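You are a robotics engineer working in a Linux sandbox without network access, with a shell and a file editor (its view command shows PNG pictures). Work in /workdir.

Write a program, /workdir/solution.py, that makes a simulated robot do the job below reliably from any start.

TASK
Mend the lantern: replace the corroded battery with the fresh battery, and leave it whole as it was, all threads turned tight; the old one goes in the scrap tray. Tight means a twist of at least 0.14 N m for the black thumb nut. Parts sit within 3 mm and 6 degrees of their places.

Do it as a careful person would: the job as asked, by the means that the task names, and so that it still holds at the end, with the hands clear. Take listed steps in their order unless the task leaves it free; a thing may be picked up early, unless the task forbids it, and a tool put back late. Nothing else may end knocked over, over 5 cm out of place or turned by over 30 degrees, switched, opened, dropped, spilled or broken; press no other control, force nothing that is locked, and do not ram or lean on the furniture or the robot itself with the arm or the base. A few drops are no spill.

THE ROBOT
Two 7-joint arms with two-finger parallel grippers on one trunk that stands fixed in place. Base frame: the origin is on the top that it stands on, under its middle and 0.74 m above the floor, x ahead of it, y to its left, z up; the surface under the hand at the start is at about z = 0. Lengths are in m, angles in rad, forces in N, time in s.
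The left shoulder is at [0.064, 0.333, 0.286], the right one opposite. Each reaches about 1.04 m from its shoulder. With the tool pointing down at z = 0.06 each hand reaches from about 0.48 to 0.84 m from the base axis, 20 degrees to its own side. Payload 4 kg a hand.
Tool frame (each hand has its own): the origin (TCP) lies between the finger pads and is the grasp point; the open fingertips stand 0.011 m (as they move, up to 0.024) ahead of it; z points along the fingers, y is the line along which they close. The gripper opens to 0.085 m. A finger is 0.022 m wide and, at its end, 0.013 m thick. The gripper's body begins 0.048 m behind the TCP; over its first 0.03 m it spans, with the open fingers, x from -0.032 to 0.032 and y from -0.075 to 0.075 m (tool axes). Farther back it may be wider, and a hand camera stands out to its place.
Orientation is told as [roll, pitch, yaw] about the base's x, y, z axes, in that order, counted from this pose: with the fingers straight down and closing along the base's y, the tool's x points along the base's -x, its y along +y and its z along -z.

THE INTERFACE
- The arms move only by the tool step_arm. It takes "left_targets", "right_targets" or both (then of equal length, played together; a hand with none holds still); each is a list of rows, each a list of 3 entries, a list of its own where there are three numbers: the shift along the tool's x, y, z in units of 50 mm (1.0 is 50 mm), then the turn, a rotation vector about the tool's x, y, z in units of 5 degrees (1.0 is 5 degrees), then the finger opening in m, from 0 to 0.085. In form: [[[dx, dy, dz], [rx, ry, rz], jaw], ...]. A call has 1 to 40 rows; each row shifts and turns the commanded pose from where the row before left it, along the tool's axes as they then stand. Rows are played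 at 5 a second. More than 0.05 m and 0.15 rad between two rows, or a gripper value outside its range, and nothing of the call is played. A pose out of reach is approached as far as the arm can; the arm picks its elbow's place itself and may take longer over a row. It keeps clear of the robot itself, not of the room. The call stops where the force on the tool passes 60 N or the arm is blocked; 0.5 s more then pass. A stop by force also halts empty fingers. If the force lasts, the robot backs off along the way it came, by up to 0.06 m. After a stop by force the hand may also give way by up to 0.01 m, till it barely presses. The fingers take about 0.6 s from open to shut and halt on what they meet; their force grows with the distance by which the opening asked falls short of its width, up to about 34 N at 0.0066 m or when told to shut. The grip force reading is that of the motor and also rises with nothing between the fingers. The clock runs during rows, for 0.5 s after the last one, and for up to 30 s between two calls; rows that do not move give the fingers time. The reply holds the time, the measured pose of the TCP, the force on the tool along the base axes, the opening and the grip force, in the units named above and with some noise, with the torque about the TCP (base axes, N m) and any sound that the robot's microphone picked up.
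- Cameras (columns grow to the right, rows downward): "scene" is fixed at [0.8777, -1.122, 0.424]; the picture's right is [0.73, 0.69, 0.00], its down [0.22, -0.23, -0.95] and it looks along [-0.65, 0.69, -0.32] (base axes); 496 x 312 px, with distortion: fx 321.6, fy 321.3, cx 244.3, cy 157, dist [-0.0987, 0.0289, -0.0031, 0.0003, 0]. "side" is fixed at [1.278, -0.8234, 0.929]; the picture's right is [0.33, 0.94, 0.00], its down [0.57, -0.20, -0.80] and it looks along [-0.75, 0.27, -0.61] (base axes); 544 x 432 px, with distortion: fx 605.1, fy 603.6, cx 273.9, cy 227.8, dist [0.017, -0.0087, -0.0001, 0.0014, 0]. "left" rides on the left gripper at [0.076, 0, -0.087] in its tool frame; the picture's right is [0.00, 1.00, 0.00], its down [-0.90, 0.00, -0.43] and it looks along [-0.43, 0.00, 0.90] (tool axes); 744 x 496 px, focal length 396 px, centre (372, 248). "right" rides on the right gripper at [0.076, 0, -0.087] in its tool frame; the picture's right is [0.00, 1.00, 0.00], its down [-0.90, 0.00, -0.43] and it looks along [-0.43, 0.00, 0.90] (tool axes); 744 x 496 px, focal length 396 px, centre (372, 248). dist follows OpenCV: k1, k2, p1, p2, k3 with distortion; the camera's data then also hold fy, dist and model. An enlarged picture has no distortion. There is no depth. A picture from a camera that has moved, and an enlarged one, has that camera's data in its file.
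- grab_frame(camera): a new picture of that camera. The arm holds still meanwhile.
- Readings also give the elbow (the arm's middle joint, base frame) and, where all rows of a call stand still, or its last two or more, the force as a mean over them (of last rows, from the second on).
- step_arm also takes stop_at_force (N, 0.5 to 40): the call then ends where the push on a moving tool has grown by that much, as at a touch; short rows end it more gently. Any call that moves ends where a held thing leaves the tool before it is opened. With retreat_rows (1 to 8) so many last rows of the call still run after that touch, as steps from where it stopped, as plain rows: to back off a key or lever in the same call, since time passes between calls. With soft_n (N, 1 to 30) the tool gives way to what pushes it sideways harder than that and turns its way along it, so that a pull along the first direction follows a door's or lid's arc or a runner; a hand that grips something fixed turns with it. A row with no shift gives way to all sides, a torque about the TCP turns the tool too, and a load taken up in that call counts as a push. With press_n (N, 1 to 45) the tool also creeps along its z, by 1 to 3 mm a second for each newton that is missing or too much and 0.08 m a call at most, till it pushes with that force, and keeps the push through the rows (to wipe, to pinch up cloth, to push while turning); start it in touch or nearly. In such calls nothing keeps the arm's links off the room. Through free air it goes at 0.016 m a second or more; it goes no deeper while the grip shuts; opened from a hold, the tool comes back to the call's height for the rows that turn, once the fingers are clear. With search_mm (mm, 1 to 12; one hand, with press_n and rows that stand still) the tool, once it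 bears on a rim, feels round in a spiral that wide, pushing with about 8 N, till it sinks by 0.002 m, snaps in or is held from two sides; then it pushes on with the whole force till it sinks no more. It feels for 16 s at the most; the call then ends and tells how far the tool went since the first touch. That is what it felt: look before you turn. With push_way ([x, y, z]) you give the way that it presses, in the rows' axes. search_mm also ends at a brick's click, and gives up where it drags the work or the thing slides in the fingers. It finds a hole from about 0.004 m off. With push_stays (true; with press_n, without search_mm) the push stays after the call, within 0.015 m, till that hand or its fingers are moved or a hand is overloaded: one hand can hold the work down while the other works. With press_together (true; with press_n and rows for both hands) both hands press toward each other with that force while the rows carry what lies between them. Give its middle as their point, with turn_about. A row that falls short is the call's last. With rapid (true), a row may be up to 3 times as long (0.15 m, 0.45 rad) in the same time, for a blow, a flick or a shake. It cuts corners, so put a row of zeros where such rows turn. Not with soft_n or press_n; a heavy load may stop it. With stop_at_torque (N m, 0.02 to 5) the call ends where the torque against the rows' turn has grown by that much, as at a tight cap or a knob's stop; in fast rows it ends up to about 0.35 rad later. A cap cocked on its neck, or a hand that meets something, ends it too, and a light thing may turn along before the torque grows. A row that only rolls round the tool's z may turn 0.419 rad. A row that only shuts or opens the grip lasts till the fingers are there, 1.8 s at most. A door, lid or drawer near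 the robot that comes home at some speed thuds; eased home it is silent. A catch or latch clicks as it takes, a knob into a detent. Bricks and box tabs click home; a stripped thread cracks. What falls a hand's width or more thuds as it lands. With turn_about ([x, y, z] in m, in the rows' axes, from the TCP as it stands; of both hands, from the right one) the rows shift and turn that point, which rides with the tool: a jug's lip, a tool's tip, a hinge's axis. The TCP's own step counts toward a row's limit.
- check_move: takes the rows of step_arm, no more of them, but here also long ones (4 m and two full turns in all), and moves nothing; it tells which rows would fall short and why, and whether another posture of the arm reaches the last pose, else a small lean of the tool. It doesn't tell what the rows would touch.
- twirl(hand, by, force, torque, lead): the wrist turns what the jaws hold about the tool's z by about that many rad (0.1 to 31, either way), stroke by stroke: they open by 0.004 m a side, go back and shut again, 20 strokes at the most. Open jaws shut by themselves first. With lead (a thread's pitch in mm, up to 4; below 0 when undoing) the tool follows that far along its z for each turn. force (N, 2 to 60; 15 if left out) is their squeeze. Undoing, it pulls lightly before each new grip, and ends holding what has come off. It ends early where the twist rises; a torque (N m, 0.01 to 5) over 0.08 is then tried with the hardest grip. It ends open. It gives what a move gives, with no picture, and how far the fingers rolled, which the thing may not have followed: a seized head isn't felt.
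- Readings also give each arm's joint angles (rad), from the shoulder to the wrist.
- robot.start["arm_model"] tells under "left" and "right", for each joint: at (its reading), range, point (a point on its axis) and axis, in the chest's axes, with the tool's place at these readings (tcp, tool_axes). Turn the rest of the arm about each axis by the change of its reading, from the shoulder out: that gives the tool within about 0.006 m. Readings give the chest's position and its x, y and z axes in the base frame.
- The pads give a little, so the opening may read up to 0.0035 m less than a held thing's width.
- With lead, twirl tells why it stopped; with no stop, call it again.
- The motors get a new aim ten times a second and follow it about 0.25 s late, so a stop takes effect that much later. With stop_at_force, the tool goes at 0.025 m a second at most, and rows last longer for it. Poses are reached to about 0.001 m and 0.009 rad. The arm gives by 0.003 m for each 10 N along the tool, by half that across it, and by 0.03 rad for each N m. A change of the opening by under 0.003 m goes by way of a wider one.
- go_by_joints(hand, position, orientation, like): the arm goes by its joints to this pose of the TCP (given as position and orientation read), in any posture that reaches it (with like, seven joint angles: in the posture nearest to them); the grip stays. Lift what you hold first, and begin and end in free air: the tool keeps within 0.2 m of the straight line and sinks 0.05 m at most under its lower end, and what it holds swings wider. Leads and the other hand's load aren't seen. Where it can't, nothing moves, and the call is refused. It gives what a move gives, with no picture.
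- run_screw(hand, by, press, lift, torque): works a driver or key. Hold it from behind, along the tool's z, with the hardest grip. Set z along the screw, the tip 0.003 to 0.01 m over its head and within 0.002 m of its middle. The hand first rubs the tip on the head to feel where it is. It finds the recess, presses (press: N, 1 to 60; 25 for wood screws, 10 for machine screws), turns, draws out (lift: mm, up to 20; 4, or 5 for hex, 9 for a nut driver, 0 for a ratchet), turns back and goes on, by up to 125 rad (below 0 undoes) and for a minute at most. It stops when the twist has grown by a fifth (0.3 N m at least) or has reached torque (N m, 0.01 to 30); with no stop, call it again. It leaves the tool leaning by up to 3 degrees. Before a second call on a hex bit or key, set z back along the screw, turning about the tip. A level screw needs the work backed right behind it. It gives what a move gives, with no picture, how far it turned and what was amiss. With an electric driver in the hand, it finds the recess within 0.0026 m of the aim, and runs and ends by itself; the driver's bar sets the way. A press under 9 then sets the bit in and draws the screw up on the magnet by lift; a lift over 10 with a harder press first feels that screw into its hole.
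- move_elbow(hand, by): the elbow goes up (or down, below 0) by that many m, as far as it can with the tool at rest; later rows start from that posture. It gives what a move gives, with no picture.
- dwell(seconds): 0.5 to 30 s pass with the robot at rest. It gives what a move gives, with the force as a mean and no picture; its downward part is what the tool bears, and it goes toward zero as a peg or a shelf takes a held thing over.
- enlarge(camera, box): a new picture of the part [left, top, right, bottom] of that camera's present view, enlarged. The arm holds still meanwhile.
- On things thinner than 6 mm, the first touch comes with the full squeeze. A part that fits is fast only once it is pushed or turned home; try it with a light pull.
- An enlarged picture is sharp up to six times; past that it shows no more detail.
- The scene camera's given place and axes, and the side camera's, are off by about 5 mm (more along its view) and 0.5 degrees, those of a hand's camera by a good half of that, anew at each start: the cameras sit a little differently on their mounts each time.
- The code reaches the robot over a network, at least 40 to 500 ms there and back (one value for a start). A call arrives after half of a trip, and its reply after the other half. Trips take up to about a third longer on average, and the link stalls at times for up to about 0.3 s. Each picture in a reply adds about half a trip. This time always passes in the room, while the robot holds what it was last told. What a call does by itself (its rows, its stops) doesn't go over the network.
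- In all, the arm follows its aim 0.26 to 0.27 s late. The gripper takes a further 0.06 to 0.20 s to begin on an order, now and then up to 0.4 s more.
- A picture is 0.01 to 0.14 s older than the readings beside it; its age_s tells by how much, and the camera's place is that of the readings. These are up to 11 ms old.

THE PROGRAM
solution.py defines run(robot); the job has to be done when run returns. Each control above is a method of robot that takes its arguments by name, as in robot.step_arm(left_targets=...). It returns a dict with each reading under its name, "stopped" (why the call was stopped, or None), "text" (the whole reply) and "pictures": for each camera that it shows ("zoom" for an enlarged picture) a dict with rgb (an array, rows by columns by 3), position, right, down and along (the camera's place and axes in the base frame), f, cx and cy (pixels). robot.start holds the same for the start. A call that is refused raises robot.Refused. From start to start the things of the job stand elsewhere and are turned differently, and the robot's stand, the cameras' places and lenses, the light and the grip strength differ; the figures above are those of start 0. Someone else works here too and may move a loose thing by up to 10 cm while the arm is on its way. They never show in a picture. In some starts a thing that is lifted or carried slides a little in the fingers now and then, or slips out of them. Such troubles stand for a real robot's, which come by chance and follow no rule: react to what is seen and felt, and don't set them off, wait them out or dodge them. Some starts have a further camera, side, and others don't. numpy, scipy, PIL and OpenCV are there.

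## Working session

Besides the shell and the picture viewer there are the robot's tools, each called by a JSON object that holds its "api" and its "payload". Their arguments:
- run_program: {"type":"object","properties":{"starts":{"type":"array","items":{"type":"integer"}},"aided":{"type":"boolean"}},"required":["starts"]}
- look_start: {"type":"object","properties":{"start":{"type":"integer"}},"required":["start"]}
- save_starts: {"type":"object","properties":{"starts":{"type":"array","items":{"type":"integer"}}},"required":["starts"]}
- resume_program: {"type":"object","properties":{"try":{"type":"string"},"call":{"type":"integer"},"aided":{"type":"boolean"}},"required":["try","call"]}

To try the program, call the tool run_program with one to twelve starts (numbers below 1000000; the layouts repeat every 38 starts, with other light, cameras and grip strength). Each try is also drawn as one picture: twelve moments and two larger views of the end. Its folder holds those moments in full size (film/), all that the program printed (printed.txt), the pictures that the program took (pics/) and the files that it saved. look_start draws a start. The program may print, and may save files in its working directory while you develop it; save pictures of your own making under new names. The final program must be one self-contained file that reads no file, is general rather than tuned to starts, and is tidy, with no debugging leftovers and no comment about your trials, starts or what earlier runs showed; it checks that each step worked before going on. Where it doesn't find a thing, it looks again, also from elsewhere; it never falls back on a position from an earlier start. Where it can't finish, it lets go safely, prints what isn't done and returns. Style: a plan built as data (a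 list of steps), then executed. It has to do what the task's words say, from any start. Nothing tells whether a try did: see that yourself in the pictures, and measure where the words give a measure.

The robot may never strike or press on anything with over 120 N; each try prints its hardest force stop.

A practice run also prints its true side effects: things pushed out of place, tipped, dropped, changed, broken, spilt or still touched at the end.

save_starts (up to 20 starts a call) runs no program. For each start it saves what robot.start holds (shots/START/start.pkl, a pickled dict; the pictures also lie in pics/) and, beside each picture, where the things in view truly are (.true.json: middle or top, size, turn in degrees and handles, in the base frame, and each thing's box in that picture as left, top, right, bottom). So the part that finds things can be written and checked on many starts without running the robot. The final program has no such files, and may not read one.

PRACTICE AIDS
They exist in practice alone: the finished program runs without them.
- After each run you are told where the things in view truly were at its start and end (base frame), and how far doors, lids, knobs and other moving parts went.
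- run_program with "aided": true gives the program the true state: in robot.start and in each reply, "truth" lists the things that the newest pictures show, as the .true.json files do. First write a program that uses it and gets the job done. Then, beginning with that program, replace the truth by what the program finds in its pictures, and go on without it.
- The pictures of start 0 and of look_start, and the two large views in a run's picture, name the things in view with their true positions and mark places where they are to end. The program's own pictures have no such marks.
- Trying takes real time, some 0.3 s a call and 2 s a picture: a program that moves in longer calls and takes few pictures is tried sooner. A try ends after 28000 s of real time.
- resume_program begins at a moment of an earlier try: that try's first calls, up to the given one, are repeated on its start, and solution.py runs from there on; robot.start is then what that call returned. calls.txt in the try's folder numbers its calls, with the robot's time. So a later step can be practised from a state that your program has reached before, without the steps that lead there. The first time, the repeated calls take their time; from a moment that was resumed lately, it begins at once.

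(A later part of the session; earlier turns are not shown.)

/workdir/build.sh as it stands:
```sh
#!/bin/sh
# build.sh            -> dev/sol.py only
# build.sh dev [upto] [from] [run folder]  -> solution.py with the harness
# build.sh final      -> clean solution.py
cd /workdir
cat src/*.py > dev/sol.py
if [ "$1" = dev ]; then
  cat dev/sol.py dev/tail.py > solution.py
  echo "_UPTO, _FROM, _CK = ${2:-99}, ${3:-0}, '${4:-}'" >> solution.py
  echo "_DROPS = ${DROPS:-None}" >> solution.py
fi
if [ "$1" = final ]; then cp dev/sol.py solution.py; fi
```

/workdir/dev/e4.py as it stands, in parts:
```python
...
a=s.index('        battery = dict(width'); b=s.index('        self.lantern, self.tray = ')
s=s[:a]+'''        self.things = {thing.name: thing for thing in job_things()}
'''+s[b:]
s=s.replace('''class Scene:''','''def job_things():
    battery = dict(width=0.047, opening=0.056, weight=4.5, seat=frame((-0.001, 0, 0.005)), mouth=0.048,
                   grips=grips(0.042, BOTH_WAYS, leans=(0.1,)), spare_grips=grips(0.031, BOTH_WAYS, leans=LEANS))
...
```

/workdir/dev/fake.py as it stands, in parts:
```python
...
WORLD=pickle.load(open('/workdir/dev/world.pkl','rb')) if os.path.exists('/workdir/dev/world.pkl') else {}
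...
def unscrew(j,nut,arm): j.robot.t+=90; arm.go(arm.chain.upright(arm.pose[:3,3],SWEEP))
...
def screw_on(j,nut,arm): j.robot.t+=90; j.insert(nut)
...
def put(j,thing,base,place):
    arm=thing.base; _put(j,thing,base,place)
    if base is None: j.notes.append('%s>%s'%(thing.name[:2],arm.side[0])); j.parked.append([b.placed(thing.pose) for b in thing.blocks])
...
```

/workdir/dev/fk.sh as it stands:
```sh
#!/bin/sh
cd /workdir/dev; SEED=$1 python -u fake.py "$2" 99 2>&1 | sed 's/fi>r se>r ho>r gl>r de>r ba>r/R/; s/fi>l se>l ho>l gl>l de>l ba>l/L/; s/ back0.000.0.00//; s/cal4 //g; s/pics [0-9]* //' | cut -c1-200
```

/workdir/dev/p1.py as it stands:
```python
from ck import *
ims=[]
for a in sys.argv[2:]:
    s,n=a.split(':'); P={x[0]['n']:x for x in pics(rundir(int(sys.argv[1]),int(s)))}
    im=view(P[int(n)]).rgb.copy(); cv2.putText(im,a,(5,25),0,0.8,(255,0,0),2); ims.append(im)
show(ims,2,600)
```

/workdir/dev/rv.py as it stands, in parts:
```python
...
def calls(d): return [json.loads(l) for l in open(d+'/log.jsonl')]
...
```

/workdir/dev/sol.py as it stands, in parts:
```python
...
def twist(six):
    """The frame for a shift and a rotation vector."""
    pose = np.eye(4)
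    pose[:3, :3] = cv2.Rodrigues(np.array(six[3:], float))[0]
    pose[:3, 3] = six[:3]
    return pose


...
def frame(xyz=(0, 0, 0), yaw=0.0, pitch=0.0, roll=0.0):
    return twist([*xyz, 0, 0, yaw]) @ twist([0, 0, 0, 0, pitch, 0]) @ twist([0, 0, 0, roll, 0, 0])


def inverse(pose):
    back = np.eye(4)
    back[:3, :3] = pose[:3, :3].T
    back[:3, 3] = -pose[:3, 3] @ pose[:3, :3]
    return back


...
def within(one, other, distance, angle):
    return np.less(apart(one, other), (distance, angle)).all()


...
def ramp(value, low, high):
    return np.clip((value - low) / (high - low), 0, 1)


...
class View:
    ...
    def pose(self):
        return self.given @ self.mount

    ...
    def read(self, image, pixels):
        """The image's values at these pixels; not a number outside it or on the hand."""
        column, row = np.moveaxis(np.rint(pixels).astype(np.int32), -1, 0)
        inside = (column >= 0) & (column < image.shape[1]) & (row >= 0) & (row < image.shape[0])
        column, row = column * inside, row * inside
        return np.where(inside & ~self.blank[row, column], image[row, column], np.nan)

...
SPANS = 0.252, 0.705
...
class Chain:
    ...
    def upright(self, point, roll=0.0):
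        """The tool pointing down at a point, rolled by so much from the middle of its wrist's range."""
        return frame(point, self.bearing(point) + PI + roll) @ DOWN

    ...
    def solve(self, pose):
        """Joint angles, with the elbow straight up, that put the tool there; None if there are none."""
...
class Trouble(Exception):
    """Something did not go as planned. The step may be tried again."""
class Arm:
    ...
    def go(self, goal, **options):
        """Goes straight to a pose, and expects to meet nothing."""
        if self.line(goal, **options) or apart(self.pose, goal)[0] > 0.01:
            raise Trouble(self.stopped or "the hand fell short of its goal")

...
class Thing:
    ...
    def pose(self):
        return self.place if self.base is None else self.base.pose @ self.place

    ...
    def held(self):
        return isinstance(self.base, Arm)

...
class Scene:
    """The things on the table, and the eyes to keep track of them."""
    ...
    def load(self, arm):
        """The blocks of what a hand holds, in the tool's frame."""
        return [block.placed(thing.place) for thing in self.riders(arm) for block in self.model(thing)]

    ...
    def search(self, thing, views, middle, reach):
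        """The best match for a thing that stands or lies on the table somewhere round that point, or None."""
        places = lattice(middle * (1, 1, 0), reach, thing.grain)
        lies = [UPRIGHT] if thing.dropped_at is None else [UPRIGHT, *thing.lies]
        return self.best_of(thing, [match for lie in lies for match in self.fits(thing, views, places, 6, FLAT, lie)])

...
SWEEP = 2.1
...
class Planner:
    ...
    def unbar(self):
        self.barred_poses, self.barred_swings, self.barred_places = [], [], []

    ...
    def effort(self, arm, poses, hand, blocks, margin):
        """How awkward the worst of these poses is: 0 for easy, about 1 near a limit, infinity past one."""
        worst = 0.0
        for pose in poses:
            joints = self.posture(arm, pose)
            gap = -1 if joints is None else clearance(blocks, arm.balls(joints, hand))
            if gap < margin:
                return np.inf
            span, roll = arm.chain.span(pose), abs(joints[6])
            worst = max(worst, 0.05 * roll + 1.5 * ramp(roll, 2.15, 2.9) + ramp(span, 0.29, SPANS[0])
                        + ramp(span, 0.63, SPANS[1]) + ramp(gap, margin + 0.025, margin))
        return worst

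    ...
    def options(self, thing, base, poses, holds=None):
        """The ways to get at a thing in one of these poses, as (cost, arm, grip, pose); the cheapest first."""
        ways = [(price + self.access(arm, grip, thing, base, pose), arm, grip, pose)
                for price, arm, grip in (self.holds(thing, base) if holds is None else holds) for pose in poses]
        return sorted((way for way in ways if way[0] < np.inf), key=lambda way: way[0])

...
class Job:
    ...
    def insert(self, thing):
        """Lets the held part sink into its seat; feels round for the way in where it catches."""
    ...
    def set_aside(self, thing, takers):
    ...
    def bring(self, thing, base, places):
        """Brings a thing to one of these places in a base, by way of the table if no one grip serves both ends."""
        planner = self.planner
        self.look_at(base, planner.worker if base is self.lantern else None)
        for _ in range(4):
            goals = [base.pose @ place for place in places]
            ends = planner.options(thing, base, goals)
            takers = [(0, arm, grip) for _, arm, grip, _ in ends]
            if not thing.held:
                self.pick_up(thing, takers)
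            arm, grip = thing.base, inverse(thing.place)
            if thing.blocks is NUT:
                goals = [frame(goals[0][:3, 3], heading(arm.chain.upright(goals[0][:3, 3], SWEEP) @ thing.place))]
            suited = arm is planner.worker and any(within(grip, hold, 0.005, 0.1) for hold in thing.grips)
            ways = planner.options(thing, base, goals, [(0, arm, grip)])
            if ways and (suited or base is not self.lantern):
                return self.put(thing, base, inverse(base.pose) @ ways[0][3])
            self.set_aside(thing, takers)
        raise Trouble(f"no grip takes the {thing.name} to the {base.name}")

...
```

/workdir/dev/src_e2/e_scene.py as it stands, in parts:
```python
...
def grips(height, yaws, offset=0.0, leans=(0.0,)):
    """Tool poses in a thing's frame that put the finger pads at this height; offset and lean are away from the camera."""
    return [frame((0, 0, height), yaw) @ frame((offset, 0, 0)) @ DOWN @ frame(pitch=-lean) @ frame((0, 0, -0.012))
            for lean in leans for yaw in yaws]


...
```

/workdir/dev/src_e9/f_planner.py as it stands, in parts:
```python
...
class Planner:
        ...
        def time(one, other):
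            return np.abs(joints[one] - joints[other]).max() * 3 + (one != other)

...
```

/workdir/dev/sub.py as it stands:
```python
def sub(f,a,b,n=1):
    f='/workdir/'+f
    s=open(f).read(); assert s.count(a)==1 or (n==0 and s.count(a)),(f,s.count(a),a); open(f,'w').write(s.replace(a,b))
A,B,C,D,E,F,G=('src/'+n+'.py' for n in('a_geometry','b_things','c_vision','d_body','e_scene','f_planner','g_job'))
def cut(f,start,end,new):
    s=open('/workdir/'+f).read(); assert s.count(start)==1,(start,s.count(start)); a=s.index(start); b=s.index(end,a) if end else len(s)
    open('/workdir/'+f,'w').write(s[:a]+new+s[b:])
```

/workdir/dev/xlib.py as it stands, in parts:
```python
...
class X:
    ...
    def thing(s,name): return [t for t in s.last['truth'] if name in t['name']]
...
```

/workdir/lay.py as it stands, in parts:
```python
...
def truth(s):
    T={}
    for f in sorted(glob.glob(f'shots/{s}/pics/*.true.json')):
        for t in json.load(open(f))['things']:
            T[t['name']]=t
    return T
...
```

View /workdir/runs/034_start145/film.png

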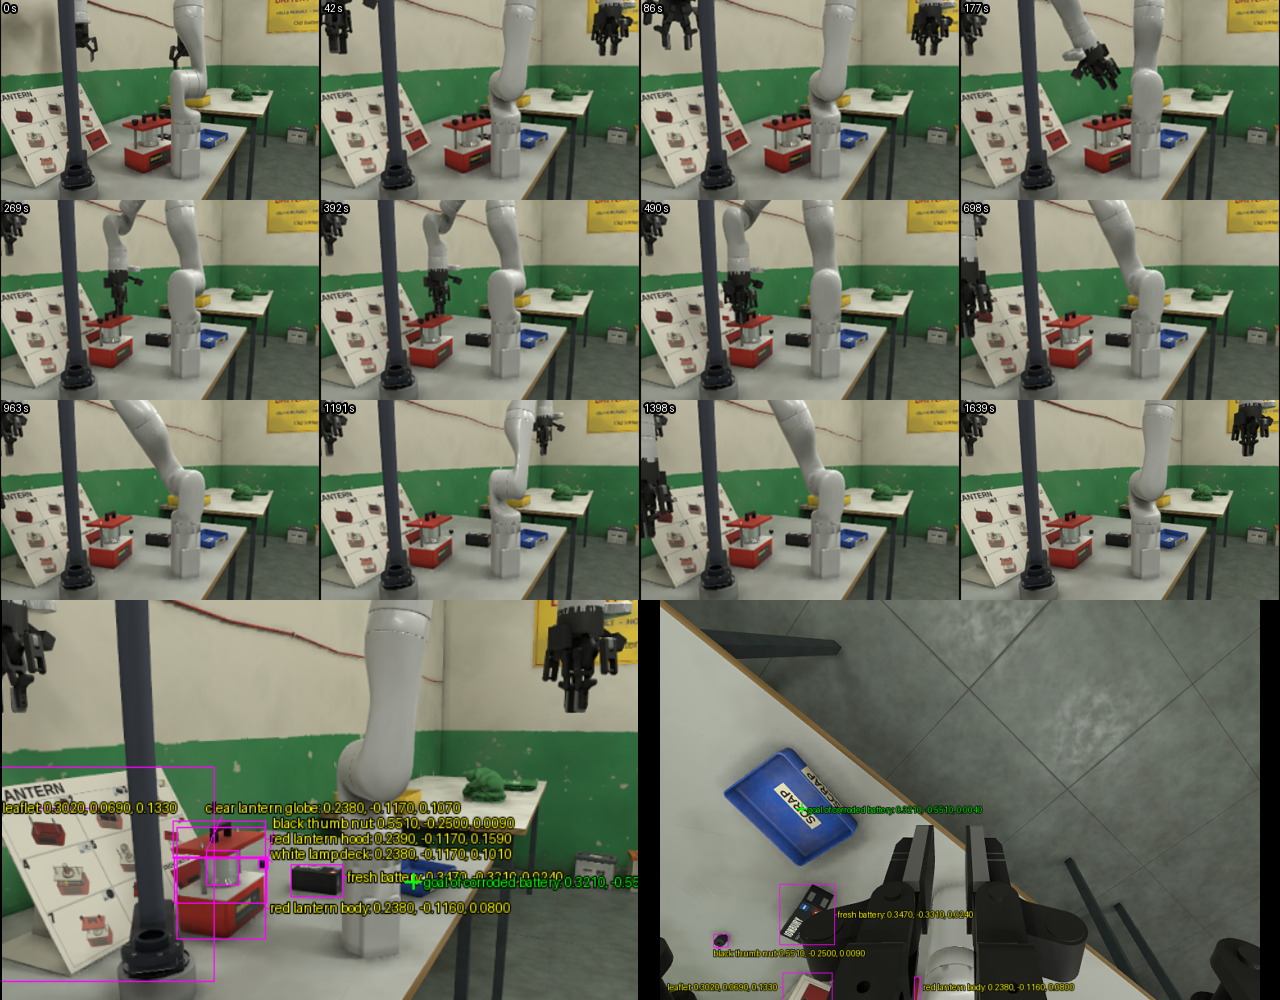

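```bash
cd /workdir/dev; cat > b8.py <<'E'
from ck import *
import re,glob
for d in sorted(glob.glob('/workdir/runs/0[123]*_start*')):
    if not os.path.exists(d+'/log.jsonl'): continue
    L=open(d+'/log.txt').read().splitlines(); ev=[]; n=0
    for i,l in enumerate(L):
        m=re.match(r'\s*(\d+) t\d+',l)
        if m: n=int(m.group(1))
        if l.startswith('#### INJECT') and ('nut' in l or 'globe' in l): ev.append((n,l[12:],np.array([float(x) for x in re.search(r'\[(.*)\]',l).group(1).split()]),'nut' if 'nut' in l else 'globe'))
        if m and 'held thing left' in l:
            step=[x for x in L[:i] if x.startswith('====')][-1]
            inj=any(x.startswith('#### INJECT') for x in L[max(0,i-4):i])
            prev=[x for x in L[:i] if re.match(r'\s*\d+ t\d+ (go_by|step_)',x)][-1]
            P=lambda s:np.array([float(x) for x in re.search(r'\(([-\d. ]+)\)',s).group(1).split()])
            if not inj: ev.append((n,'NAT %s %s from %s'%(step[5:32],l.split()[2],P(prev)),P(l),'nut' if 'nut' in step else 'globe' if 'globe' in step else 'hood' if 'hood' in step else 'deck' if 'deck' in step else 'battery' if 'batt' in step else 'bar' if 'bar' in step else 'body'))
    if not ev: continue
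    C=calls(d)
    for n,l,p,name in ev:
        seen=[t for c in C if n+2<=c['n']<n+40 for t in c['reply'].get('truth',[]) if name in t['name'] and 'centre' in t and 'tilt' in t][:12]
        if seen:
            t=min(seen,key=lambda t:np.hypot(*(t['centre'][:2]-p[:2]))); r='-> %.3f away z %.3f tilt %s'%(np.hypot(*(t['centre'][:2]-p[:2])),t['centre'][2],t['tilt'])
        else: r='-> ?'
        print(d[-12:],l[:86],p if l[:3]=='NAT' else '',r)
E
python b8.py 2>&1 | cut -c1-190
```

```text
Traceback (most recent call last):
  File "/workdir/dev/b8.py", line 5, in <module>
    L=open(d+'/log.txt').read().splitlines(); ev=[]; n=0
      ~~~~^^^^^^^^^^^^^^
FileNotFoundError: [Errno 2] No such file or directory: '/workdir/runs/010_start0/log.txt'
```

```bash
cd /workdir/dev; sed -i "s#if not os.path.exists(d+'/log.jsonl'): continue#if not os.path.exists(d+'/log.jsonl') or not os.path.exists(d+'/log.txt'): continue#" b8.py; python b8.py 2>&1 | cut -c1-190
```

```text
/022_start17 NAT 4 take off the first nut (c step_ from [0.233 0.211 0.4  ] [ 0.492 -0.357  0.225] -> 0.015 away z 0.162 tilt 0
/026_start12 NAT 14 put back the deck (call  step_ from [-0.216 -0.03   0.061] [-0.216 -0.03   0.128] -> 0.002 away z 0.033 tilt 0
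/026_start18 NAT 6 take off the hood (call 1 step_ from [0.235 0.045 0.15 ] [0.235 0.044 0.109] -> 0.018 away z 0.022 tilt 0
/028_start43 NAT 14 put back the deck (call  step_ from [0.485 0.02  0.062] [0.484 0.021 0.162] -> 0.004 away z 0.033 tilt 0
/028_start43 NAT 21 return the lantern to it step_ from [ 0.564 -0.558  0.183] [ 0.563 -0.558  0.242] -> 0.001 away z 0.080 tilt 0
/029_start53 NAT 5 take off the second nut ( go_by from [ 0.245 -0.461  0.288] [ 0.51  -0.38   0.149] -> 0.007 away z 0.009 tilt 0
/029_start56 NAT 6 take off the hood (call 1 step_ from [ 0.326 -0.255  0.201] [ 0.325 -0.255  0.269] -> 0.001 away z 0.159 tilt 0
/029_start64 NAT 6 take off the hood (call 1 go_by from [ 0.286 -0.599  0.219] [ 0.177 -0.651  0.209] -> 0.077 away z -0.718 tilt 0
/029_start66 NAT 12 put in the fresh battery step_ from [-0.241 -0.03   0.054] [-0.241 -0.031  0.153] -> 0.006 away z 0.024 tilt 0
030_start104 NAT 6 take off the hood (call 1 go_by from [-0.3    0.025  0.15 ] [-0.3    0.025  0.15 ] -> 0.002 away z 0.022 tilt 0
/030_start64 NAT 12 put in the fresh battery go_by from [ 0.125 -0.102  0.22 ] [ 0.125 -0.102  0.219] -> 0.007 away z 0.024 tilt 0
031_start112 globe at [ 0.334 -0.15   0.19 ] speed 0.11 from lantern 0.08  -> 0.173 away z 0.029 tilt 90
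031_start113 first nut at [ 0.33  -0.579  0.246] speed 0.07 from lantern 0.09  -> 0.010 away z 0.011 tilt 90
031_start114 globe at [ 0.607 -0.41   0.112] speed 0.12 from lantern 0.29  -> 0.127 away z 0.029 tilt 90
031_start115 first nut at [ 0.399 -0.67   0.124] speed 0.03 from lantern 0.21  -> 0.021 away z 0.011 tilt 90
031_start115 second nut at [ 0.514 -0.43   0.135] speed 0.08 from lantern 0.24  -> 0.002 away z 0.009 tilt 0
031_start115 globe at [ 0.534 -0.466  0.137] speed 0.12 from lantern 0.25  -> 0.048 away z 0.029 tilt 90
031_start116 first nut at [ 0.329 -0.594  0.129] speed 0.04 from lantern 0.30  -> 0.004 away z 0.009 tilt 0
031_start116 second nut at [ 0.326 -0.134  0.166] speed 0.04 from lantern 0.17  -> 0.190 away z 0.011 tilt 90
031_start116 globe at [ 0.525 -0.375  0.071] speed 0.03 from lantern 0.18  -> 0.099 away z 0.029 tilt 90
031_start117 globe at [0.568 0.413 0.131] speed 0.11 from lantern 0.20  -> 0.013 away z 0.035 tilt 0
031_start118 NAT 8 take off the deck (call 2 go_by from [ 0.339 -0.334  0.25 ] [ 0.308 -0.254  0.251] -> 0.119 away z 0.033 tilt 142
031_start119 first nut at [ 0.609 -0.517  0.23 ] speed 0.05 from lantern 0.06  -> 0.001 away z 0.164 tilt 0
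031_start120 second nut at [ 0.288 -0.315  0.251] speed 0.03 from lantern 0.06  -> 0.006 away z 0.163 tilt 47
031_start121 first nut at [ 0.305 -0.222  0.219] speed 0.05 from lantern 0.06  -> 0.000 away z 0.166 tilt 0
031_start122 first nut at [ 0.328 -0.425  0.243] speed 0.05 from lantern 0.06  -> 0.001 away z 0.166 tilt 0
032_start112 second nut at [ 0.2   -0.088  0.208] speed 0.05 from lantern 0.07  -> 0.000 away z 0.166 tilt 0
032_start112 globe at [ 0.4   -0.25   0.065] speed 0.02 from lantern 0.20  -> 0.001 away z 0.035 tilt 0
032_start113 first nut at [ 0.5   -0.575  0.057] speed 0.03 from lantern 0.24  -> 0.022 away z 0.009 tilt 0
032_start113 globe at [ 0.268 -0.509  0.178] speed 0.05 from lantern 0.00  -> 0.001 away z 0.107 tilt 0
032_start114 first nut at [ 0.543 -0.377  0.13 ] speed 0.05 from lantern 0.24  -> 0.274 away z 0.009 tilt 0
032_start114 second nut at [ 0.291 -0.508  0.25 ] speed 0.05 from lantern 0.06  -> 0.000 away z 0.166 tilt 0
032_start114 globe at [ 0.396 -0.459  0.185] speed 0.11 from lantern 0.08  -> 0.018 away z 0.035 tilt 0
032_start115 first nut at [ 0.394 -0.659  0.142] speed 0.04 from lantern 0.20  -> 0.043 away z 0.009 tilt 180
032_start115 second nut at [ 0.418 -0.456  0.204] speed 0.07 from lantern 0.14  -> 0.069 away z 0.011 tilt 47
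032_start116 first nut at [ 0.325 -0.6    0.096] speed 0.03 from lantern 0.30  -> 0.003 away z 0.009 tilt 0
032_start116 second nut at [ 0.28  -0.003  0.159] speed 0.12 from lantern 0.31  -> 0.002 away z 0.009 tilt 0
032_start116 globe at [ 0.412 -0.314  0.169] speed 0.11 from lantern 0.06  -> 0.159 away z 0.028 tilt 90
032_start117 first nut at [0.425 0.405 0.204] speed 0.05 from lantern 0.07  -> 0.130 away z 0.161 tilt 0
032_start117 second nut at [0.259 0.256 0.201] speed 0.06 from lantern 0.16  -> 0.001 away z 0.009 tilt 0
032_start117 globe at [0.591 0.447 0.113] speed 0.11 from lantern 0.23  -> 0.034 away z 0.029 tilt 90
032_start117 globe at [0.597 0.463 0.138] speed 0.02 from lantern 0.25  -> 0.038 away z 0.029 tilt 90
032_start117 NAT 7 take off the globe (call  go_by from [0.617 0.432 0.148] [0.45  0.749 0.15 ] -> 0.048 away z 0.029 tilt 90
032_start118 globe at [ 0.3   -0.577  0.101] speed 0.11 from lantern 0.25  -> 0.177 away z 0.029 tilt 90
032_start119 first nut at [ 0.61  -0.517  0.205] speed 0.05 from lantern 0.06  -> 0.000 away z 0.166 tilt 0
032_start120 first nut at [ 0.55  -0.275  0.099] speed 0.03 from lantern 0.23  -> 0.001 away z 0.009 tilt 0
032_start120 second nut at [ 0.277 -0.311  0.251] speed 0.05 from lantern 0.06  -> 0.003 away z 0.166 tilt 0
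032_start120 globe at [ 0.343 -0.339  0.167] speed 0.11 from lantern 0.08  -> 0.056 away z 0.029 tilt 90
032_start121 first nut at [ 0.305 -0.222  0.237] speed 0.05 from lantern 0.06  -> 0.000 away z 0.166 tilt 0
032_start121 second nut at [ 0.392 -0.315  0.251] speed 0.05 from lantern 0.06  -> 0.003 away z 0.164 tilt 0
032_start121 globe at [ 0.45  -0.45   0.066] speed 0.03 from lantern 0.21  -> 0.000 away z 0.035 tilt 0
032_start122 first nut at [ 0.471 -0.461  0.197] speed 0.05 from lantern 0.16  -> 0.003 away z 0.009 tilt 0
032_start122 second nut at [ 0.451 -0.328  0.207] speed 0.04 from lantern 0.12  -> 0.133 away z 0.009 tilt 0
032_start122 second nut at [ 0.486 -0.458  0.115] speed 0.05 from lantern 0.17  -> 0.013 away z 0.009 tilt 0
032_start122 globe at [ 0.404 -0.408  0.174] speed 0.10 from lantern 0.08  -> 0.097 away z 0.028 tilt 90
032_start123 second nut at [ 0.46  -0.518  0.152] speed 0.06 from lantern 0.24  -> 0.002 away z 0.009 tilt 0
033_start124 second nut at [ 0.239 -0.025  0.115] speed 0.11 from lantern 0.26  -> 0.001 away z 0.009 tilt 0
033_start124 globe at [ 0.322 -0.25   0.188] speed 0.08 from lantern 0.02  -> 0.267 away z 0.029 tilt 90
033_start126 globe at [ 0.294 -0.14   0.189] speed 0.11 from lantern 0.02  -> 0.067 away z 0.031 tilt 94
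033_start127 NAT 4 take off the first nut (c step_ from [ 0.525 -0.375  0.15 ] [ 0.525 -0.375  0.071] -> 0.000 away z 0.009 tilt 0
033_start129 first nut at [ 0.426 -0.359  0.237] speed 0.04 from lantern 0.10  -> 0.160 away z 0.161 tilt 0
033_start129 globe at [ 0.279 -0.552  0.1  ] speed 0.11 from lantern 0.22  -> 0.108 away z 0.029 tilt 90
033_start130 globe at [ 0.3   -0.45   0.035] speed 0.03 from lantern 0.17  -> 0.021 away z 0.035 tilt 0
033_start132 second nut at [ 0.339 -0.359  0.215] speed 0.04 from lantern 0.10  -> 0.120 away z 0.009 tilt 180
033_start133 first nut at [0.201 0.162 0.25 ] speed 0.05 from lantern 0.06  -> 0.001 away z 0.166 tilt 0
033_start135 first nut at [ 0.603 -0.299  0.216] speed 0.04 from lantern 0.08  -> 0.002 away z 0.161 tilt 0
```

```bash
cd /workdir/dev; cat fake.py
```

```text
"""Kinematic stand-in for the robot: tests the planner alone, with true places instead of pictures."""
import sys,time,pickle,os,traceback
os.environ['OMP_NUM_THREADS']='1'; os.environ['OPENBLAS_NUM_THREADS']='1'
sys.path.insert(0,'/workdir/dev')
import sol,geo
from sol import *
cv2.setNumThreads(1)
NAMES={'lantern':'red lantern body','tray':'scrap tray','leaflet':'leaflet','fresh battery':'fresh battery'}
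WORLD=pickle.load(open('/workdir/dev/world.pkl','rb')) if os.path.exists('/workdir/dev/world.pkl') else {}
class Fake:
    class Refused(Exception): pass
    def __init__(s,n): s.start=geo.load(n); s.t=0; s.pics=0; s.log=[]
    def grab_frame(s,camera): s.pics+=1; s.t+=1.4; return dict(pictures={camera:s.start['pictures'][camera]})
def line(a,goal,step=0.02,**o):
    d=apart(a.pose,goal)[0]; a.robot.t+=0.9+(d/0.025 if 'stop_at_force' in o else d/step/5)
    q=a.chain.solve(goal)
    if q is None:
        print('   line: no IK',np.round(goal[:3,3],3),round(a.chain.span(goal),3)); return True
    track(a,[between(a.pose,goal,k) for k in np.linspace(0,1,int(d/0.02)+2)])
    a.pose,a.joints=goal,q; return False
def track(a,poses):
    j=a.robot.job
    for t in j.scene.riders(a):
        P=np.array([(p@t.place)[:3,3] for p in poses]); j.paths.append((t.name,P,Hazard(j.scene,t).at((P[1:]+P[:-1])/2) if np.ptp(P[:,:2],axis=0).max()>0.01 else 0))
def exposure(j):
    L=off=edge=high=higher=risk=0; s=j.scene
    for n,P,H in j.paths:
        d=np.linalg.norm(np.diff(P,axis=0),axis=1); M=(P[1:]+P[:-1])/2
        L+=d.sum(); off+=d[~s.on_table(M,0.01)].sum(); edge+=d[~s.on_table(M,0.06)].sum()
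        far=np.hypot(*(M-j.work)[:,:2].T)>0.15
        high+=d[(M[:,2]>0.13)&far].sum(); higher+=d[(M[:,2]>0.25)&far].sum(); risk+=(H*np.linalg.norm(np.diff(P,axis=0)[:,:2],axis=1)).sum()
    return L,off,edge,high,higher,risk
def swing(a,q):
    track(a,[a.chain.forward(k)[0] for k in np.linspace(a.joints,q,15)])
    a.robot.t+=1+3*np.abs(q-a.joints).max(); a.pose,a.joints=a.chain.forward(q)[0],q; a.robot.log.append((a.side,q))
def grip(a,j):
    a.width=j+0.009 if j<a.jaw and j>0.004 and round(j+0.009,4) in(0.047,0.0215,0.0135,0.016,0.024,0.058) else j; a.jaw=j; a.robot.t+=1
Arm.line,Arm.swing,Arm.grip=line,swing,grip
Arm.holds=lambda a,w:True
_view=Scene.view
def view(s,arm,picture=None):
    v=_view(s,arm)
    if not hasattr(arm,'v0'): arm.v0=1
    pass
    v2=v; v2.trued=True
    arm.view=v2; return v2
Scene.view=view
class M: pass
def search(s,thing,views,middle,reach):
    P=s.truth.get(thing.name)
    if P is None: return None
    m=M(); m.pose=P; m.worth=views[0].shows(carry(P,thing.blocks[0].grid(0.03))).mean()
    s.vis.setdefault(thing.name,[]).append(round(m.worth,1))
    return m if m.worth>0.5 else None
Scene.search=search
M.good=True; M.absent=False
Scene.sight=lambda s,t,v:M
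Scene.sight_held=lambda s,t:M
Scene.confirm=lambda *a:None
_ft=Scene.find_table
def ft(s,views):
    if s.table is None:
        if s.n in WORLD: s.table=WORLD[s.n]['table']
        else: _ft(s,views)
Scene.find_table=ft
Job.check_grip=lambda *a:None
class FM:
    def __init__(s,model,pose,views,*a,**k): s.pose=pose; s.mount=np.eye(4); s.share=1
_cal=Job.calibrate
def cal(j,arm,thing):
    old,sol.Match=sol.Match,FM; p=j.robot.pics
    try: return _cal(j,arm,thing)
    finally: sol.Match=old; j.notes.append('cal%d'%(j.robot.pics-p))
Job.calibrate=cal
def fc(j):
    j.look_at(j.lantern,j.planner.worker)
Job.find_contacts=fc
def lower(j,thing,goal): thing.base.go(goal@inverse(thing.place),stop_at_force=3); j.robot.t+=5
Job.set_down=lower
Job.insert=lambda j,t:lower(j,t,frame((j.lantern.pose@t.seat)[:3,3],heading(t.pose if t.blocks is NUT else j.lantern.pose@t.seat)))
def unscrew(j,nut,arm): j.robot.t+=90; arm.go(arm.chain.upright(arm.pose[:3,3],SWEEP))
Job.unscrew=unscrew
def screw_on(j,nut,arm): j.robot.t+=90; j.insert(nut)
Job.screw_on=screw_on
def tighten(j,name):
    nut,arm=j.things[name],j.planner.worker
    j.reach_for(nut,arm,inverse(nut.pose)@arm.chain.upright(nut.pose[:3,3]+0.0295*UP,1.0)); arm.go(hover(arm.pose,j.lantern)); j.robot.t+=10
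Job.tighten=tighten
_put=Job.put
def put(j,thing,base,place):
    arm=thing.base; _put(j,thing,base,place)
    if base is None: j.notes.append('%s>%s'%(thing.name[:2],arm.side[0])); j.parked.append([b.placed(thing.pose) for b in thing.blocks])
Job.put=put
_reach=Job.reach_for
def reach(j,thing,arm,grip):
    if thing.base is None and thing.name==j.victim:
        j.victim=None; j.travel(arm,hover(thing.pose@grip,None)); s=j.scene
        for _ in range(100):
            a=j.rng.uniform(0,2*PI); P=shifted(thing.pose,j.rng.uniform(0.05,0.1)*np.array([np.cos(a),np.sin(a),0]))@frame(yaw=0 if thing.round else j.rng.uniform(-0.15,0.15))
            B=moved_balls(P,as_balls(s.model(thing)))
            if clearance(s.solids(thing)+s.stand,B)>0.008 and s.on_table(B[:,:3],0.005).all():
                thing.place=P; j.notes.append('MOVED %s(%.2f,%.2f)'%(thing.name,*P[:2,3])); raise Trouble('moved')
    if not np.allclose(grip[2,2],-1,atol=0.01): j.notes.append('lean%.2f'%np.arccos(-grip[2,2]))
    _reach(j,thing,arm,grip)
Job.reach_for=reach
def slide(j,thing):
    way=j.planner.slide(thing)
    if way is None: raise Trouble('no slide')
    arm,press,goal=way; j.hover_over(thing,arm,press); j.notes.append('SLIDE %s %s %.2f lean%.2f'%(thing.name,arm.side[0],apart(goal,thing.pose)[0],np.arccos(-press[2,2])))
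    thing.place=goal; arm.go(hover(goal@press,None)); j.look_at(thing)
Job.slide=slide
def one(n,upto=99,seed=None,verbose=False):
    r=Fake(n); j=Job(r); T=geo.truth(n); s=j.scene; s.n=n; s.vis={}; j.notes=[]; j.parked=[]; j.paths=[]; r.job=j; j.work=np.zeros(3)
    j.rng=np.random.default_rng([n,seed or 0]); j.victim=None if seed is None else j.rng.choice(['lantern','fresh battery','fresh battery','bar','deck','globe','hood','first nut','second nut'])
    s.truth={k:frame((*T[v]['centre'][:2],0),np.radians(T[v]['yaw'])) for k,v in NAMES.items() if v in T}
    if 'leaflet' in s.truth: s.truth['leaflet']=s.truth['leaflet']@frame((0.137,-0.0735,0))
    if n in WORLD: s.truth.update({k:v for k,v in WORLD[n].items() if k!='table'})
    t0=time.time(); ok=True
    for words,step,*a in PLAN[:upto]:
        step=getattr(Job,step.__name__); t1=time.time()
        j.planner.unbar()
        for k in range(3):
            try:
                if k: j.recover()
                step(j,*a); break
            except Trouble as e:
                if str(e)!='moved': print('  ',n,words,':',e)
        else: ok=False; break
        if 'room' in words: j.work=j.lantern.pose[:3,3]; j.notes.append('W=%s d%.2f r%.2f'%(j.planner.worker.side[0],apart(j.origin,j.lantern.pose)[0],j.planner.worker.chain.radius(j.lantern.pose[:3,3]))); j.parked.append([b.placed(j.lantern.pose) for b in LANTERN])
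        if verbose: print(words,'t=%.0f cpu %.1f'%(r.t,time.time()-t1))
    if ok and upto>22: j.notes.append('back%.3f/%.2f'%apart(j.origin,j.lantern.pose))
    if not ok: pickle.dump(n,open('/tmp/failed','wb'))
    if verbose==2: return j
    print(n,'OK' if ok else 'FAIL','t=%.0f pics %d cpu %.0f'%(r.t,r.pics,time.time()-t0),'L%.1f off%.2f edge%.2f hi%.1f/%.1f R%.0f'%exposure(j),len(j.overviews)-4,' '.join(j.notes),s.vis if upto<3 else '',flush=True)
    return j
def plot(j,res=0.0042,W=400,H=260):
    s=j.scene; im=np.full((H,W,3),40,np.uint8); Ti=inverse(s.table)
    def px(p): q=carry(Ti,p); return np.rint(np.stack([W/2+q[...,0]/res,H/2-32-q[...,1]/res],-1)).astype(np.int32)
    def poly(b,c,fill=True):
        h=cv2.convexHull(px(b.grid(0.01)))
        cv2.fillConvexPoly(im,h,c) if fill else cv2.polylines(im,[h],True,c,1)
    poly(TABLE[0].placed(s.table),(170,170,170))
    for a in s.arms:
        for r in(0.25,0.65): cv2.circle(im,tuple(px(a.chain.shoulder).tolist()),int(r/res),(120,120,120),1)
        poly(a.chain.column()[0],(255,255,255)); poly(a.solids(a.home)[3],(90,90,90),False)
    for b in POST[:2]: poly(b,(0,0,0))
    for k,c in(('leaflet',(200,230,230)),('tray',(255,80,0)),('fresh battery',(30,30,30)),('lantern',(0,0,220))):
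        if k in s.truth:
            for b in s.things[k].blocks[:4 if k=='leaflet' else 2]: poly(b.placed(s.truth[k]),c)
    for P in j.parked: poly(max(P,key=lambda b:b.half[0]*b.half[1]),(0,120,0) if len(P)<8 else (0,0,255),False)
    for n,P,_ in j.paths:
        for p,q in zip(P,P[1:]): cv2.line(im,tuple(px(p).tolist()),tuple(px(q).tolist()),(0,200,0) if p[2]<0.13 else (0,140,255) if p[2]<0.25 else (255,0,255),1)
    cv2.putText(im,'%d %s'%(s.n,j.notes[0] if j.notes else ''),(3,H-8),0,0.5,(0,255,255),1)
    return im
def work(a):
    import signal
    def h(*a): raise TimeoutError
    signal.signal(signal.SIGALRM,h); signal.alarm(500)
    try: return plot(one(*a))
    except Exception: print(a,'CRASH',[(f.name,f.lineno) for f in traceback.extract_tb(sys.exc_info()[2])][2:10],repr(sys.exc_info()[1]),flush=True); return np.zeros((260,400,3),np.uint8)
def many(ns,upto=99,shift=None):
    from multiprocessing import Pool
    with Pool(2) as p: ims=p.map(work,[(n,upto,shift) for n in ns],1)
    while len(ims)%4: ims.append(ims[0]*0)
    cv2.imwrite('/workdir/pics/t.png',np.vstack([np.hstack(ims[i:i+4]) for i in range(0,len(ims),4)]))
if __name__=='__main__':
    if len(sys.argv)>3: one(eval(sys.argv[1])[0],int(sys.argv[2]),eval(os.environ.get('SEED','None')),verbose=True)
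    else: many(eval(sys.argv[1]),int(sys.argv[2]) if len(sys.argv)>2 else 99,eval(os.environ.get('SEED','None')))
```

```bash
cd /workdir/dev; cat > e14.py <<'E'
from sub import *
sub(G,'''            ways = planner.options(thing, base, goals, [(0, arm, grip)])
            if ways and (suited or base is not self.lantern):
                return self.put(thing, base, inverse(base.pose) @ ways[0][3])
            self.set_aside(thing, takers)
''','''            holds = [grip] + [hold for hold in thing.grips if within(grip, hold, 0.003, 0.025)]
            ways = planner.options(thing, base, goals, [(0, arm, hold) for hold in holds])
            if ways and (suited or base is not self.lantern):
                return self.put(thing, base, inverse(base.pose) @ ways[0][3])
            if suited:
                planner.barred_poses += [(arm, goal @ grip) for goal in goals]
            self.set_aside(thing, takers)
        planner.unbar()
''')
sub(F,'''1.5 * ramp(roll, 2.15, 2.9) + ramp(span, 0.29, SPANS[0])
''','''1.5 * ramp(roll, 2.15, 2.9) + 1.5 * ramp(span, 0.285, SPANS[0])
''')
s=open('fake.py').read()
s=s.replace("Scene.sight_held=lambda s,t:M","""def held(s,t):
    j=s.robot.job
    if j.noisy and not t.round and t is not j.lantern:
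        t.place=twist([0,0,0.012,0,0,0])@twist([*j.rng.normal(0,0.0004,3),0,j.bias+j.rng.normal(0,0.005),j.rng.normal(0,0.004)])@twist([0,0,-0.012,0,0,0])@t.gripped
    return M
Scene.sight_held=held
def creep(j):
    if j.noisy: j.lantern.place=j.lantern.place@frame((*j.rng.normal(0,0.0035,2),0),j.rng.normal(0,0.04))""")
s=s.replace("def unscrew(j,nut,arm): j.robot.t+=90; arm.go(arm.chain.upright(arm.pose[:3,3],SWEEP))","def unscrew(j,nut,arm): j.robot.t+=90; creep(j); arm.go(arm.chain.upright((nut.pose@nut.grips[0])[:3,3],SWEEP))")
s=s.replace("def screw_on(j,nut,arm): j.robot.t+=90; j.insert(nut)","def screw_on(j,nut,arm): j.robot.t+=90; creep(j); j.insert(nut)")
s=s.replace("    t0=time.time(); ok=True\n","""    j.noisy=seed is not None; j.bias=j.rng.normal(0,0.012)
    if j.noisy:
        s.truth={k:P@frame((*j.rng.normal(0,0.004 if k=='leaflet' else 0.002,2),0),j.rng.normal(0,0.015)) for k,P in s.truth.items()}
        s.table0=WORLD[n]['table']@frame((*j.rng.normal(0,0.004,2),0),j.rng.normal(0,0.004))
    t0=time.time(); ok=True
""")
s=s.replace("s.table=WORLD[s.n]['table']","s.table=getattr(s,'table0',WORLD[s.n]['table'])")
s=s.replace("    if way is None: raise Trouble('no slide')","    if way is None: return")
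s=s.replace("    q=a.chain.solve(goal)\n","    old=sol.SPANS; sol.SPANS=0.244,0.72; q=a.chain.solve(goal); sol.SPANS=old\n")
s=s.replace("for k in range(3):\n            try","for k in range(5):\n            try")
open('fake.py','w').write(s)
E
python e14.py; cd ..; ./build.sh; cd dev; (./fk.sh 11 "list(range(38))" > /tmp/fk11.txt 2>&1 &) ; sleep 420; cat /tmp/fk11.txt
```

```text
(no output)
```

```bash
cd /workdir; python - <<'E'
import json,glob,cv2,numpy as np
F=sorted(glob.glob('/workdir/runs/034_start140/pics/*.json'))
for f in F[56:76]:
    p=json.load(open(f)); print(f[-15:],p['position'])
E
```

```text
/322_right.json [0.2008, 0.1469, 0.3294]
/325_right.json [0.2009, 0.1473, 0.171]
/327_right.json [0.2004, 0.1465, 0.1374]
/332_right.json [0.2004, 0.1476, 0.3298]
/334_right.json [0.2683, 0.2628, 0.2365]
/343_right.json [0.2539, 0.279, 0.2573]
/346_right.json [0.0976, 0.0338, 0.2746]
s/351_left.json [0.1607, 0.4812, 0.2129]
s/353_left.json [0.1644, 0.5792, 0.2936]
s/355_left.json [0.0684, 0.6007, 0.2134]
s/358_left.json [0.0321, 0.5082, 0.2935]
s/360_left.json [0.0828, 0.636, 0.2051]
s/363_left.json [0.0825, 0.6355, 0.1417]
s/365_left.json [0.0828, 0.6366, 0.0966]
s/369_left.json [0.0811, 0.6358, 0.2057]
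s/375_left.json [0.142, -0.2048, 0.2067]
/389_right.json [0.1125, -0.0147, 0.2326]
/392_right.json [0.1108, -0.0161, 0.1654]
/394_right.json [0.112, -0.0154, 0.1318]
/398_right.json [0.1111, -0.0161, 0.2328]
```

```bash
cd /workdir; python - <<'E'
import json,glob,cv2,numpy as np
F=sorted(glob.glob('/workdir/runs/034_start140/pics/*.json'))
for f in F[44:57]:
    p=json.load(open(f)); print(f[-15:],p['position'])
ims=[]
for f in F[48:57]:
    im=cv2.resize(cv2.imread(f[:-4]+'png'),(420,280)); cv2.putText(im,f[-14:-11],(5,25),0,0.8,(0,0,255),2); ims.append(im)
cv2.imwrite('/workdir/pics/u.png',np.vstack([np.hstack(ims[i:i+3]) for i in (0,3,6)]))
E
```

```text
/283_right.json [0.11, 0.0585, 0.3373]
/286_right.json [0.1093, 0.0588, 0.1921]
/288_right.json [0.1094, 0.0589, 0.1646]
/292_right.json [0.1101, 0.059, 0.3363]
/294_right.json [0.076, 0.2228, 0.2371]
/303_right.json [0.27, 0.2315, 0.3189]
/305_right.json [0.1989, 0.1464, 0.3287]
/308_right.json [0.1992, 0.1467, 0.171]
/310_right.json [0.1993, 0.1461, 0.1384]
/315_right.json [0.1849, 0.1406, 0.3066]
/317_right.json [0.0527, 0.06, 0.3066]
/320_right.json [0.2869, 0.3759, 0.239]
/322_right.json [0.2008, 0.1469, 0.3294]
```

View /workdir/pics/u.png

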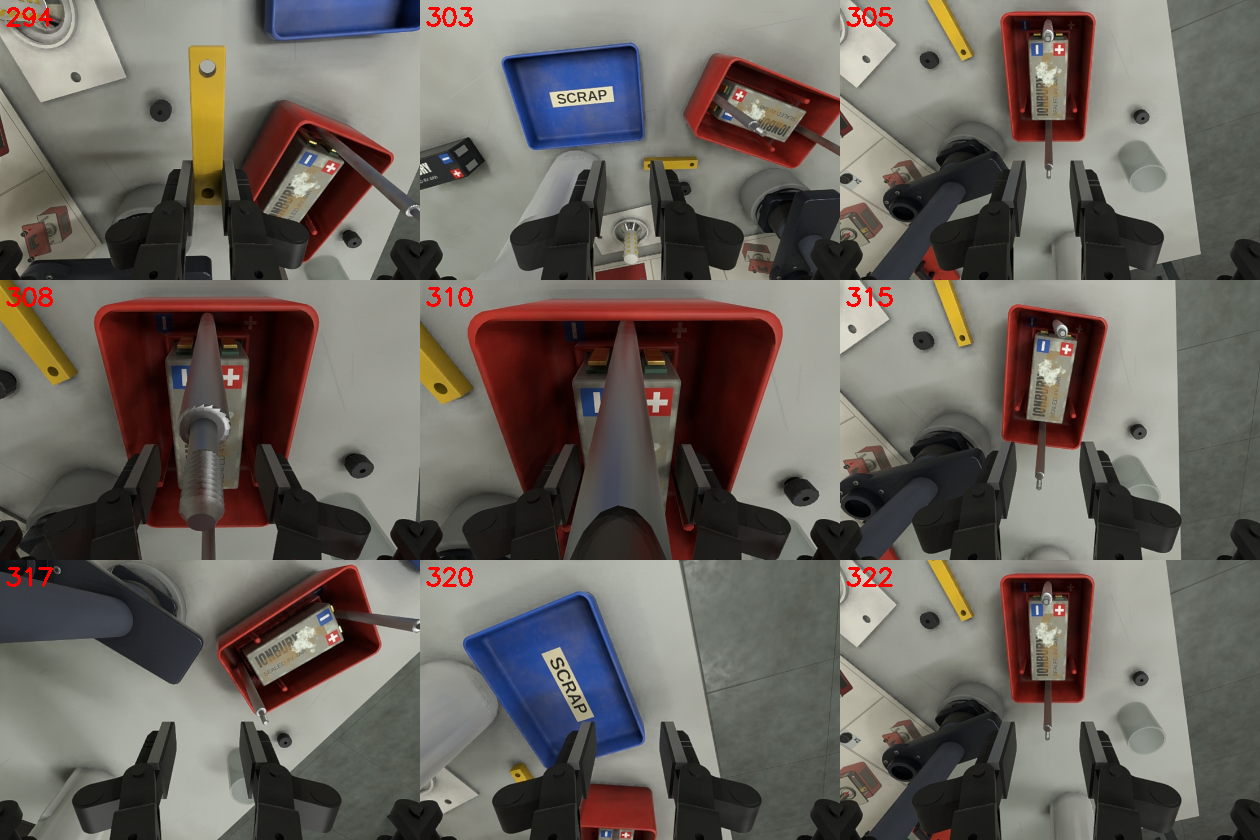

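```bash
cd /workdir; grep -A24 -m1 "trace corroded battery True" runs/033_start127/log.txt | cut -c1-170 | sed 's/[a-z_]*>[a-z_>]*>//'; cd dev; python p1.py 33 127:287 127:289 127:293 127:296 2>&1 | tail -1; cat /tmp/fk11.txt
```

```text
       trace corroded battery True ERR(-6.3 0.4 14.6) 0.7 tilt 17/14.8 lantern [([0.334, -0.397, 0.042], 17)]
==== 11 scrap the corroded battery (call 289)
 290 t1047 go_by r swing (0.3940 -0.5474 0.1516) y0.47 w0.0382 F(-0.4 -0.4 -0.1) cpu12.4
 291 t1047 grab_ r view pic63
       sight tray good 65/65 doubt 0.1 ERR(-0.6 0.3 -0.0) -0.3 tilt 0/0.0
 292 t1056 go_by r swing (0.3422 -0.3950 0.3205) y2.31 w0.0382 F(0.4 0.3 -0.1) cpu2.8
 293 t1058 go_by r swing (0.3421 -0.3951 0.2496) y2.31 w0.0382 F(-1.0 0.2 -0.2)
 294 t1058 grab_ r view pic64
       search lantern None 
       sight lantern BAD 57/120 doubt 0.2 ERR(-5.0 -0.3 0.0) 2.3 tilt 0/0.0
       sight corroded battery BAD 57/120 doubt 0.2 ERR(-6.3 0.4 14.6) 0.7 tilt 17/14.8
 295 t1062 go_by r swing (0.2576 -0.3968 0.1979) y2.12 w0.0382 F(0.6 0.2 0.1) cpu1.5
 296 t1062 grab_ r view pic65
       search lantern None 
       sight lantern good 79/137 doubt 0.1 ERR(-6.0 -0.8 0.0) 2.5 tilt 0/0.0
       sight corroded battery good 78/83 doubt 0.1 ERR(-7.3 -0.1 14.6) 0.8 tilt 17/14.8
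 297 t1066 go_by r swing (0.3422 -0.3949 0.2500) y2.31 w0.0382 F(-0.4 0.5 -0.8) cpu1.2
 298 t1068 step_ r grip (0.3420 -0.3950 0.2498) y2.31 w0.0564 F(0.1 -0.2 0.1)
 299 t1074 step_ r reach_for (0.3415 -0.3948 0.1192) y2.32 w0.0564 F(-0.2 -0.3 -0.8)
 300 t1074 grab_ r view pic66
       search lantern None 
       sight lantern BAD 69/151 doubt 0.1 ERR(-6.0 -0.8 0.0) 2.5 tilt 0/0.0
       sight corroded battery BAD 69/151 doubt 0.1 ERR(-7.3 -0.1 14.6) 0.8 tilt 17/14.8
 301 t1077 step_ r settle (0.3416 -0.3964 0.1183) y2.31 w0.0564 F(0.1 -0.7 0.6) cpu1.4
 302 t1080 step_ r reach_for (0.3406 -0.3961 0.0806) y2.31 w0.0564 F(-2.2 -0.7 0.5) STOP stopped in row 10 (right hand): the force on the tool ch
KeyError: 293
```

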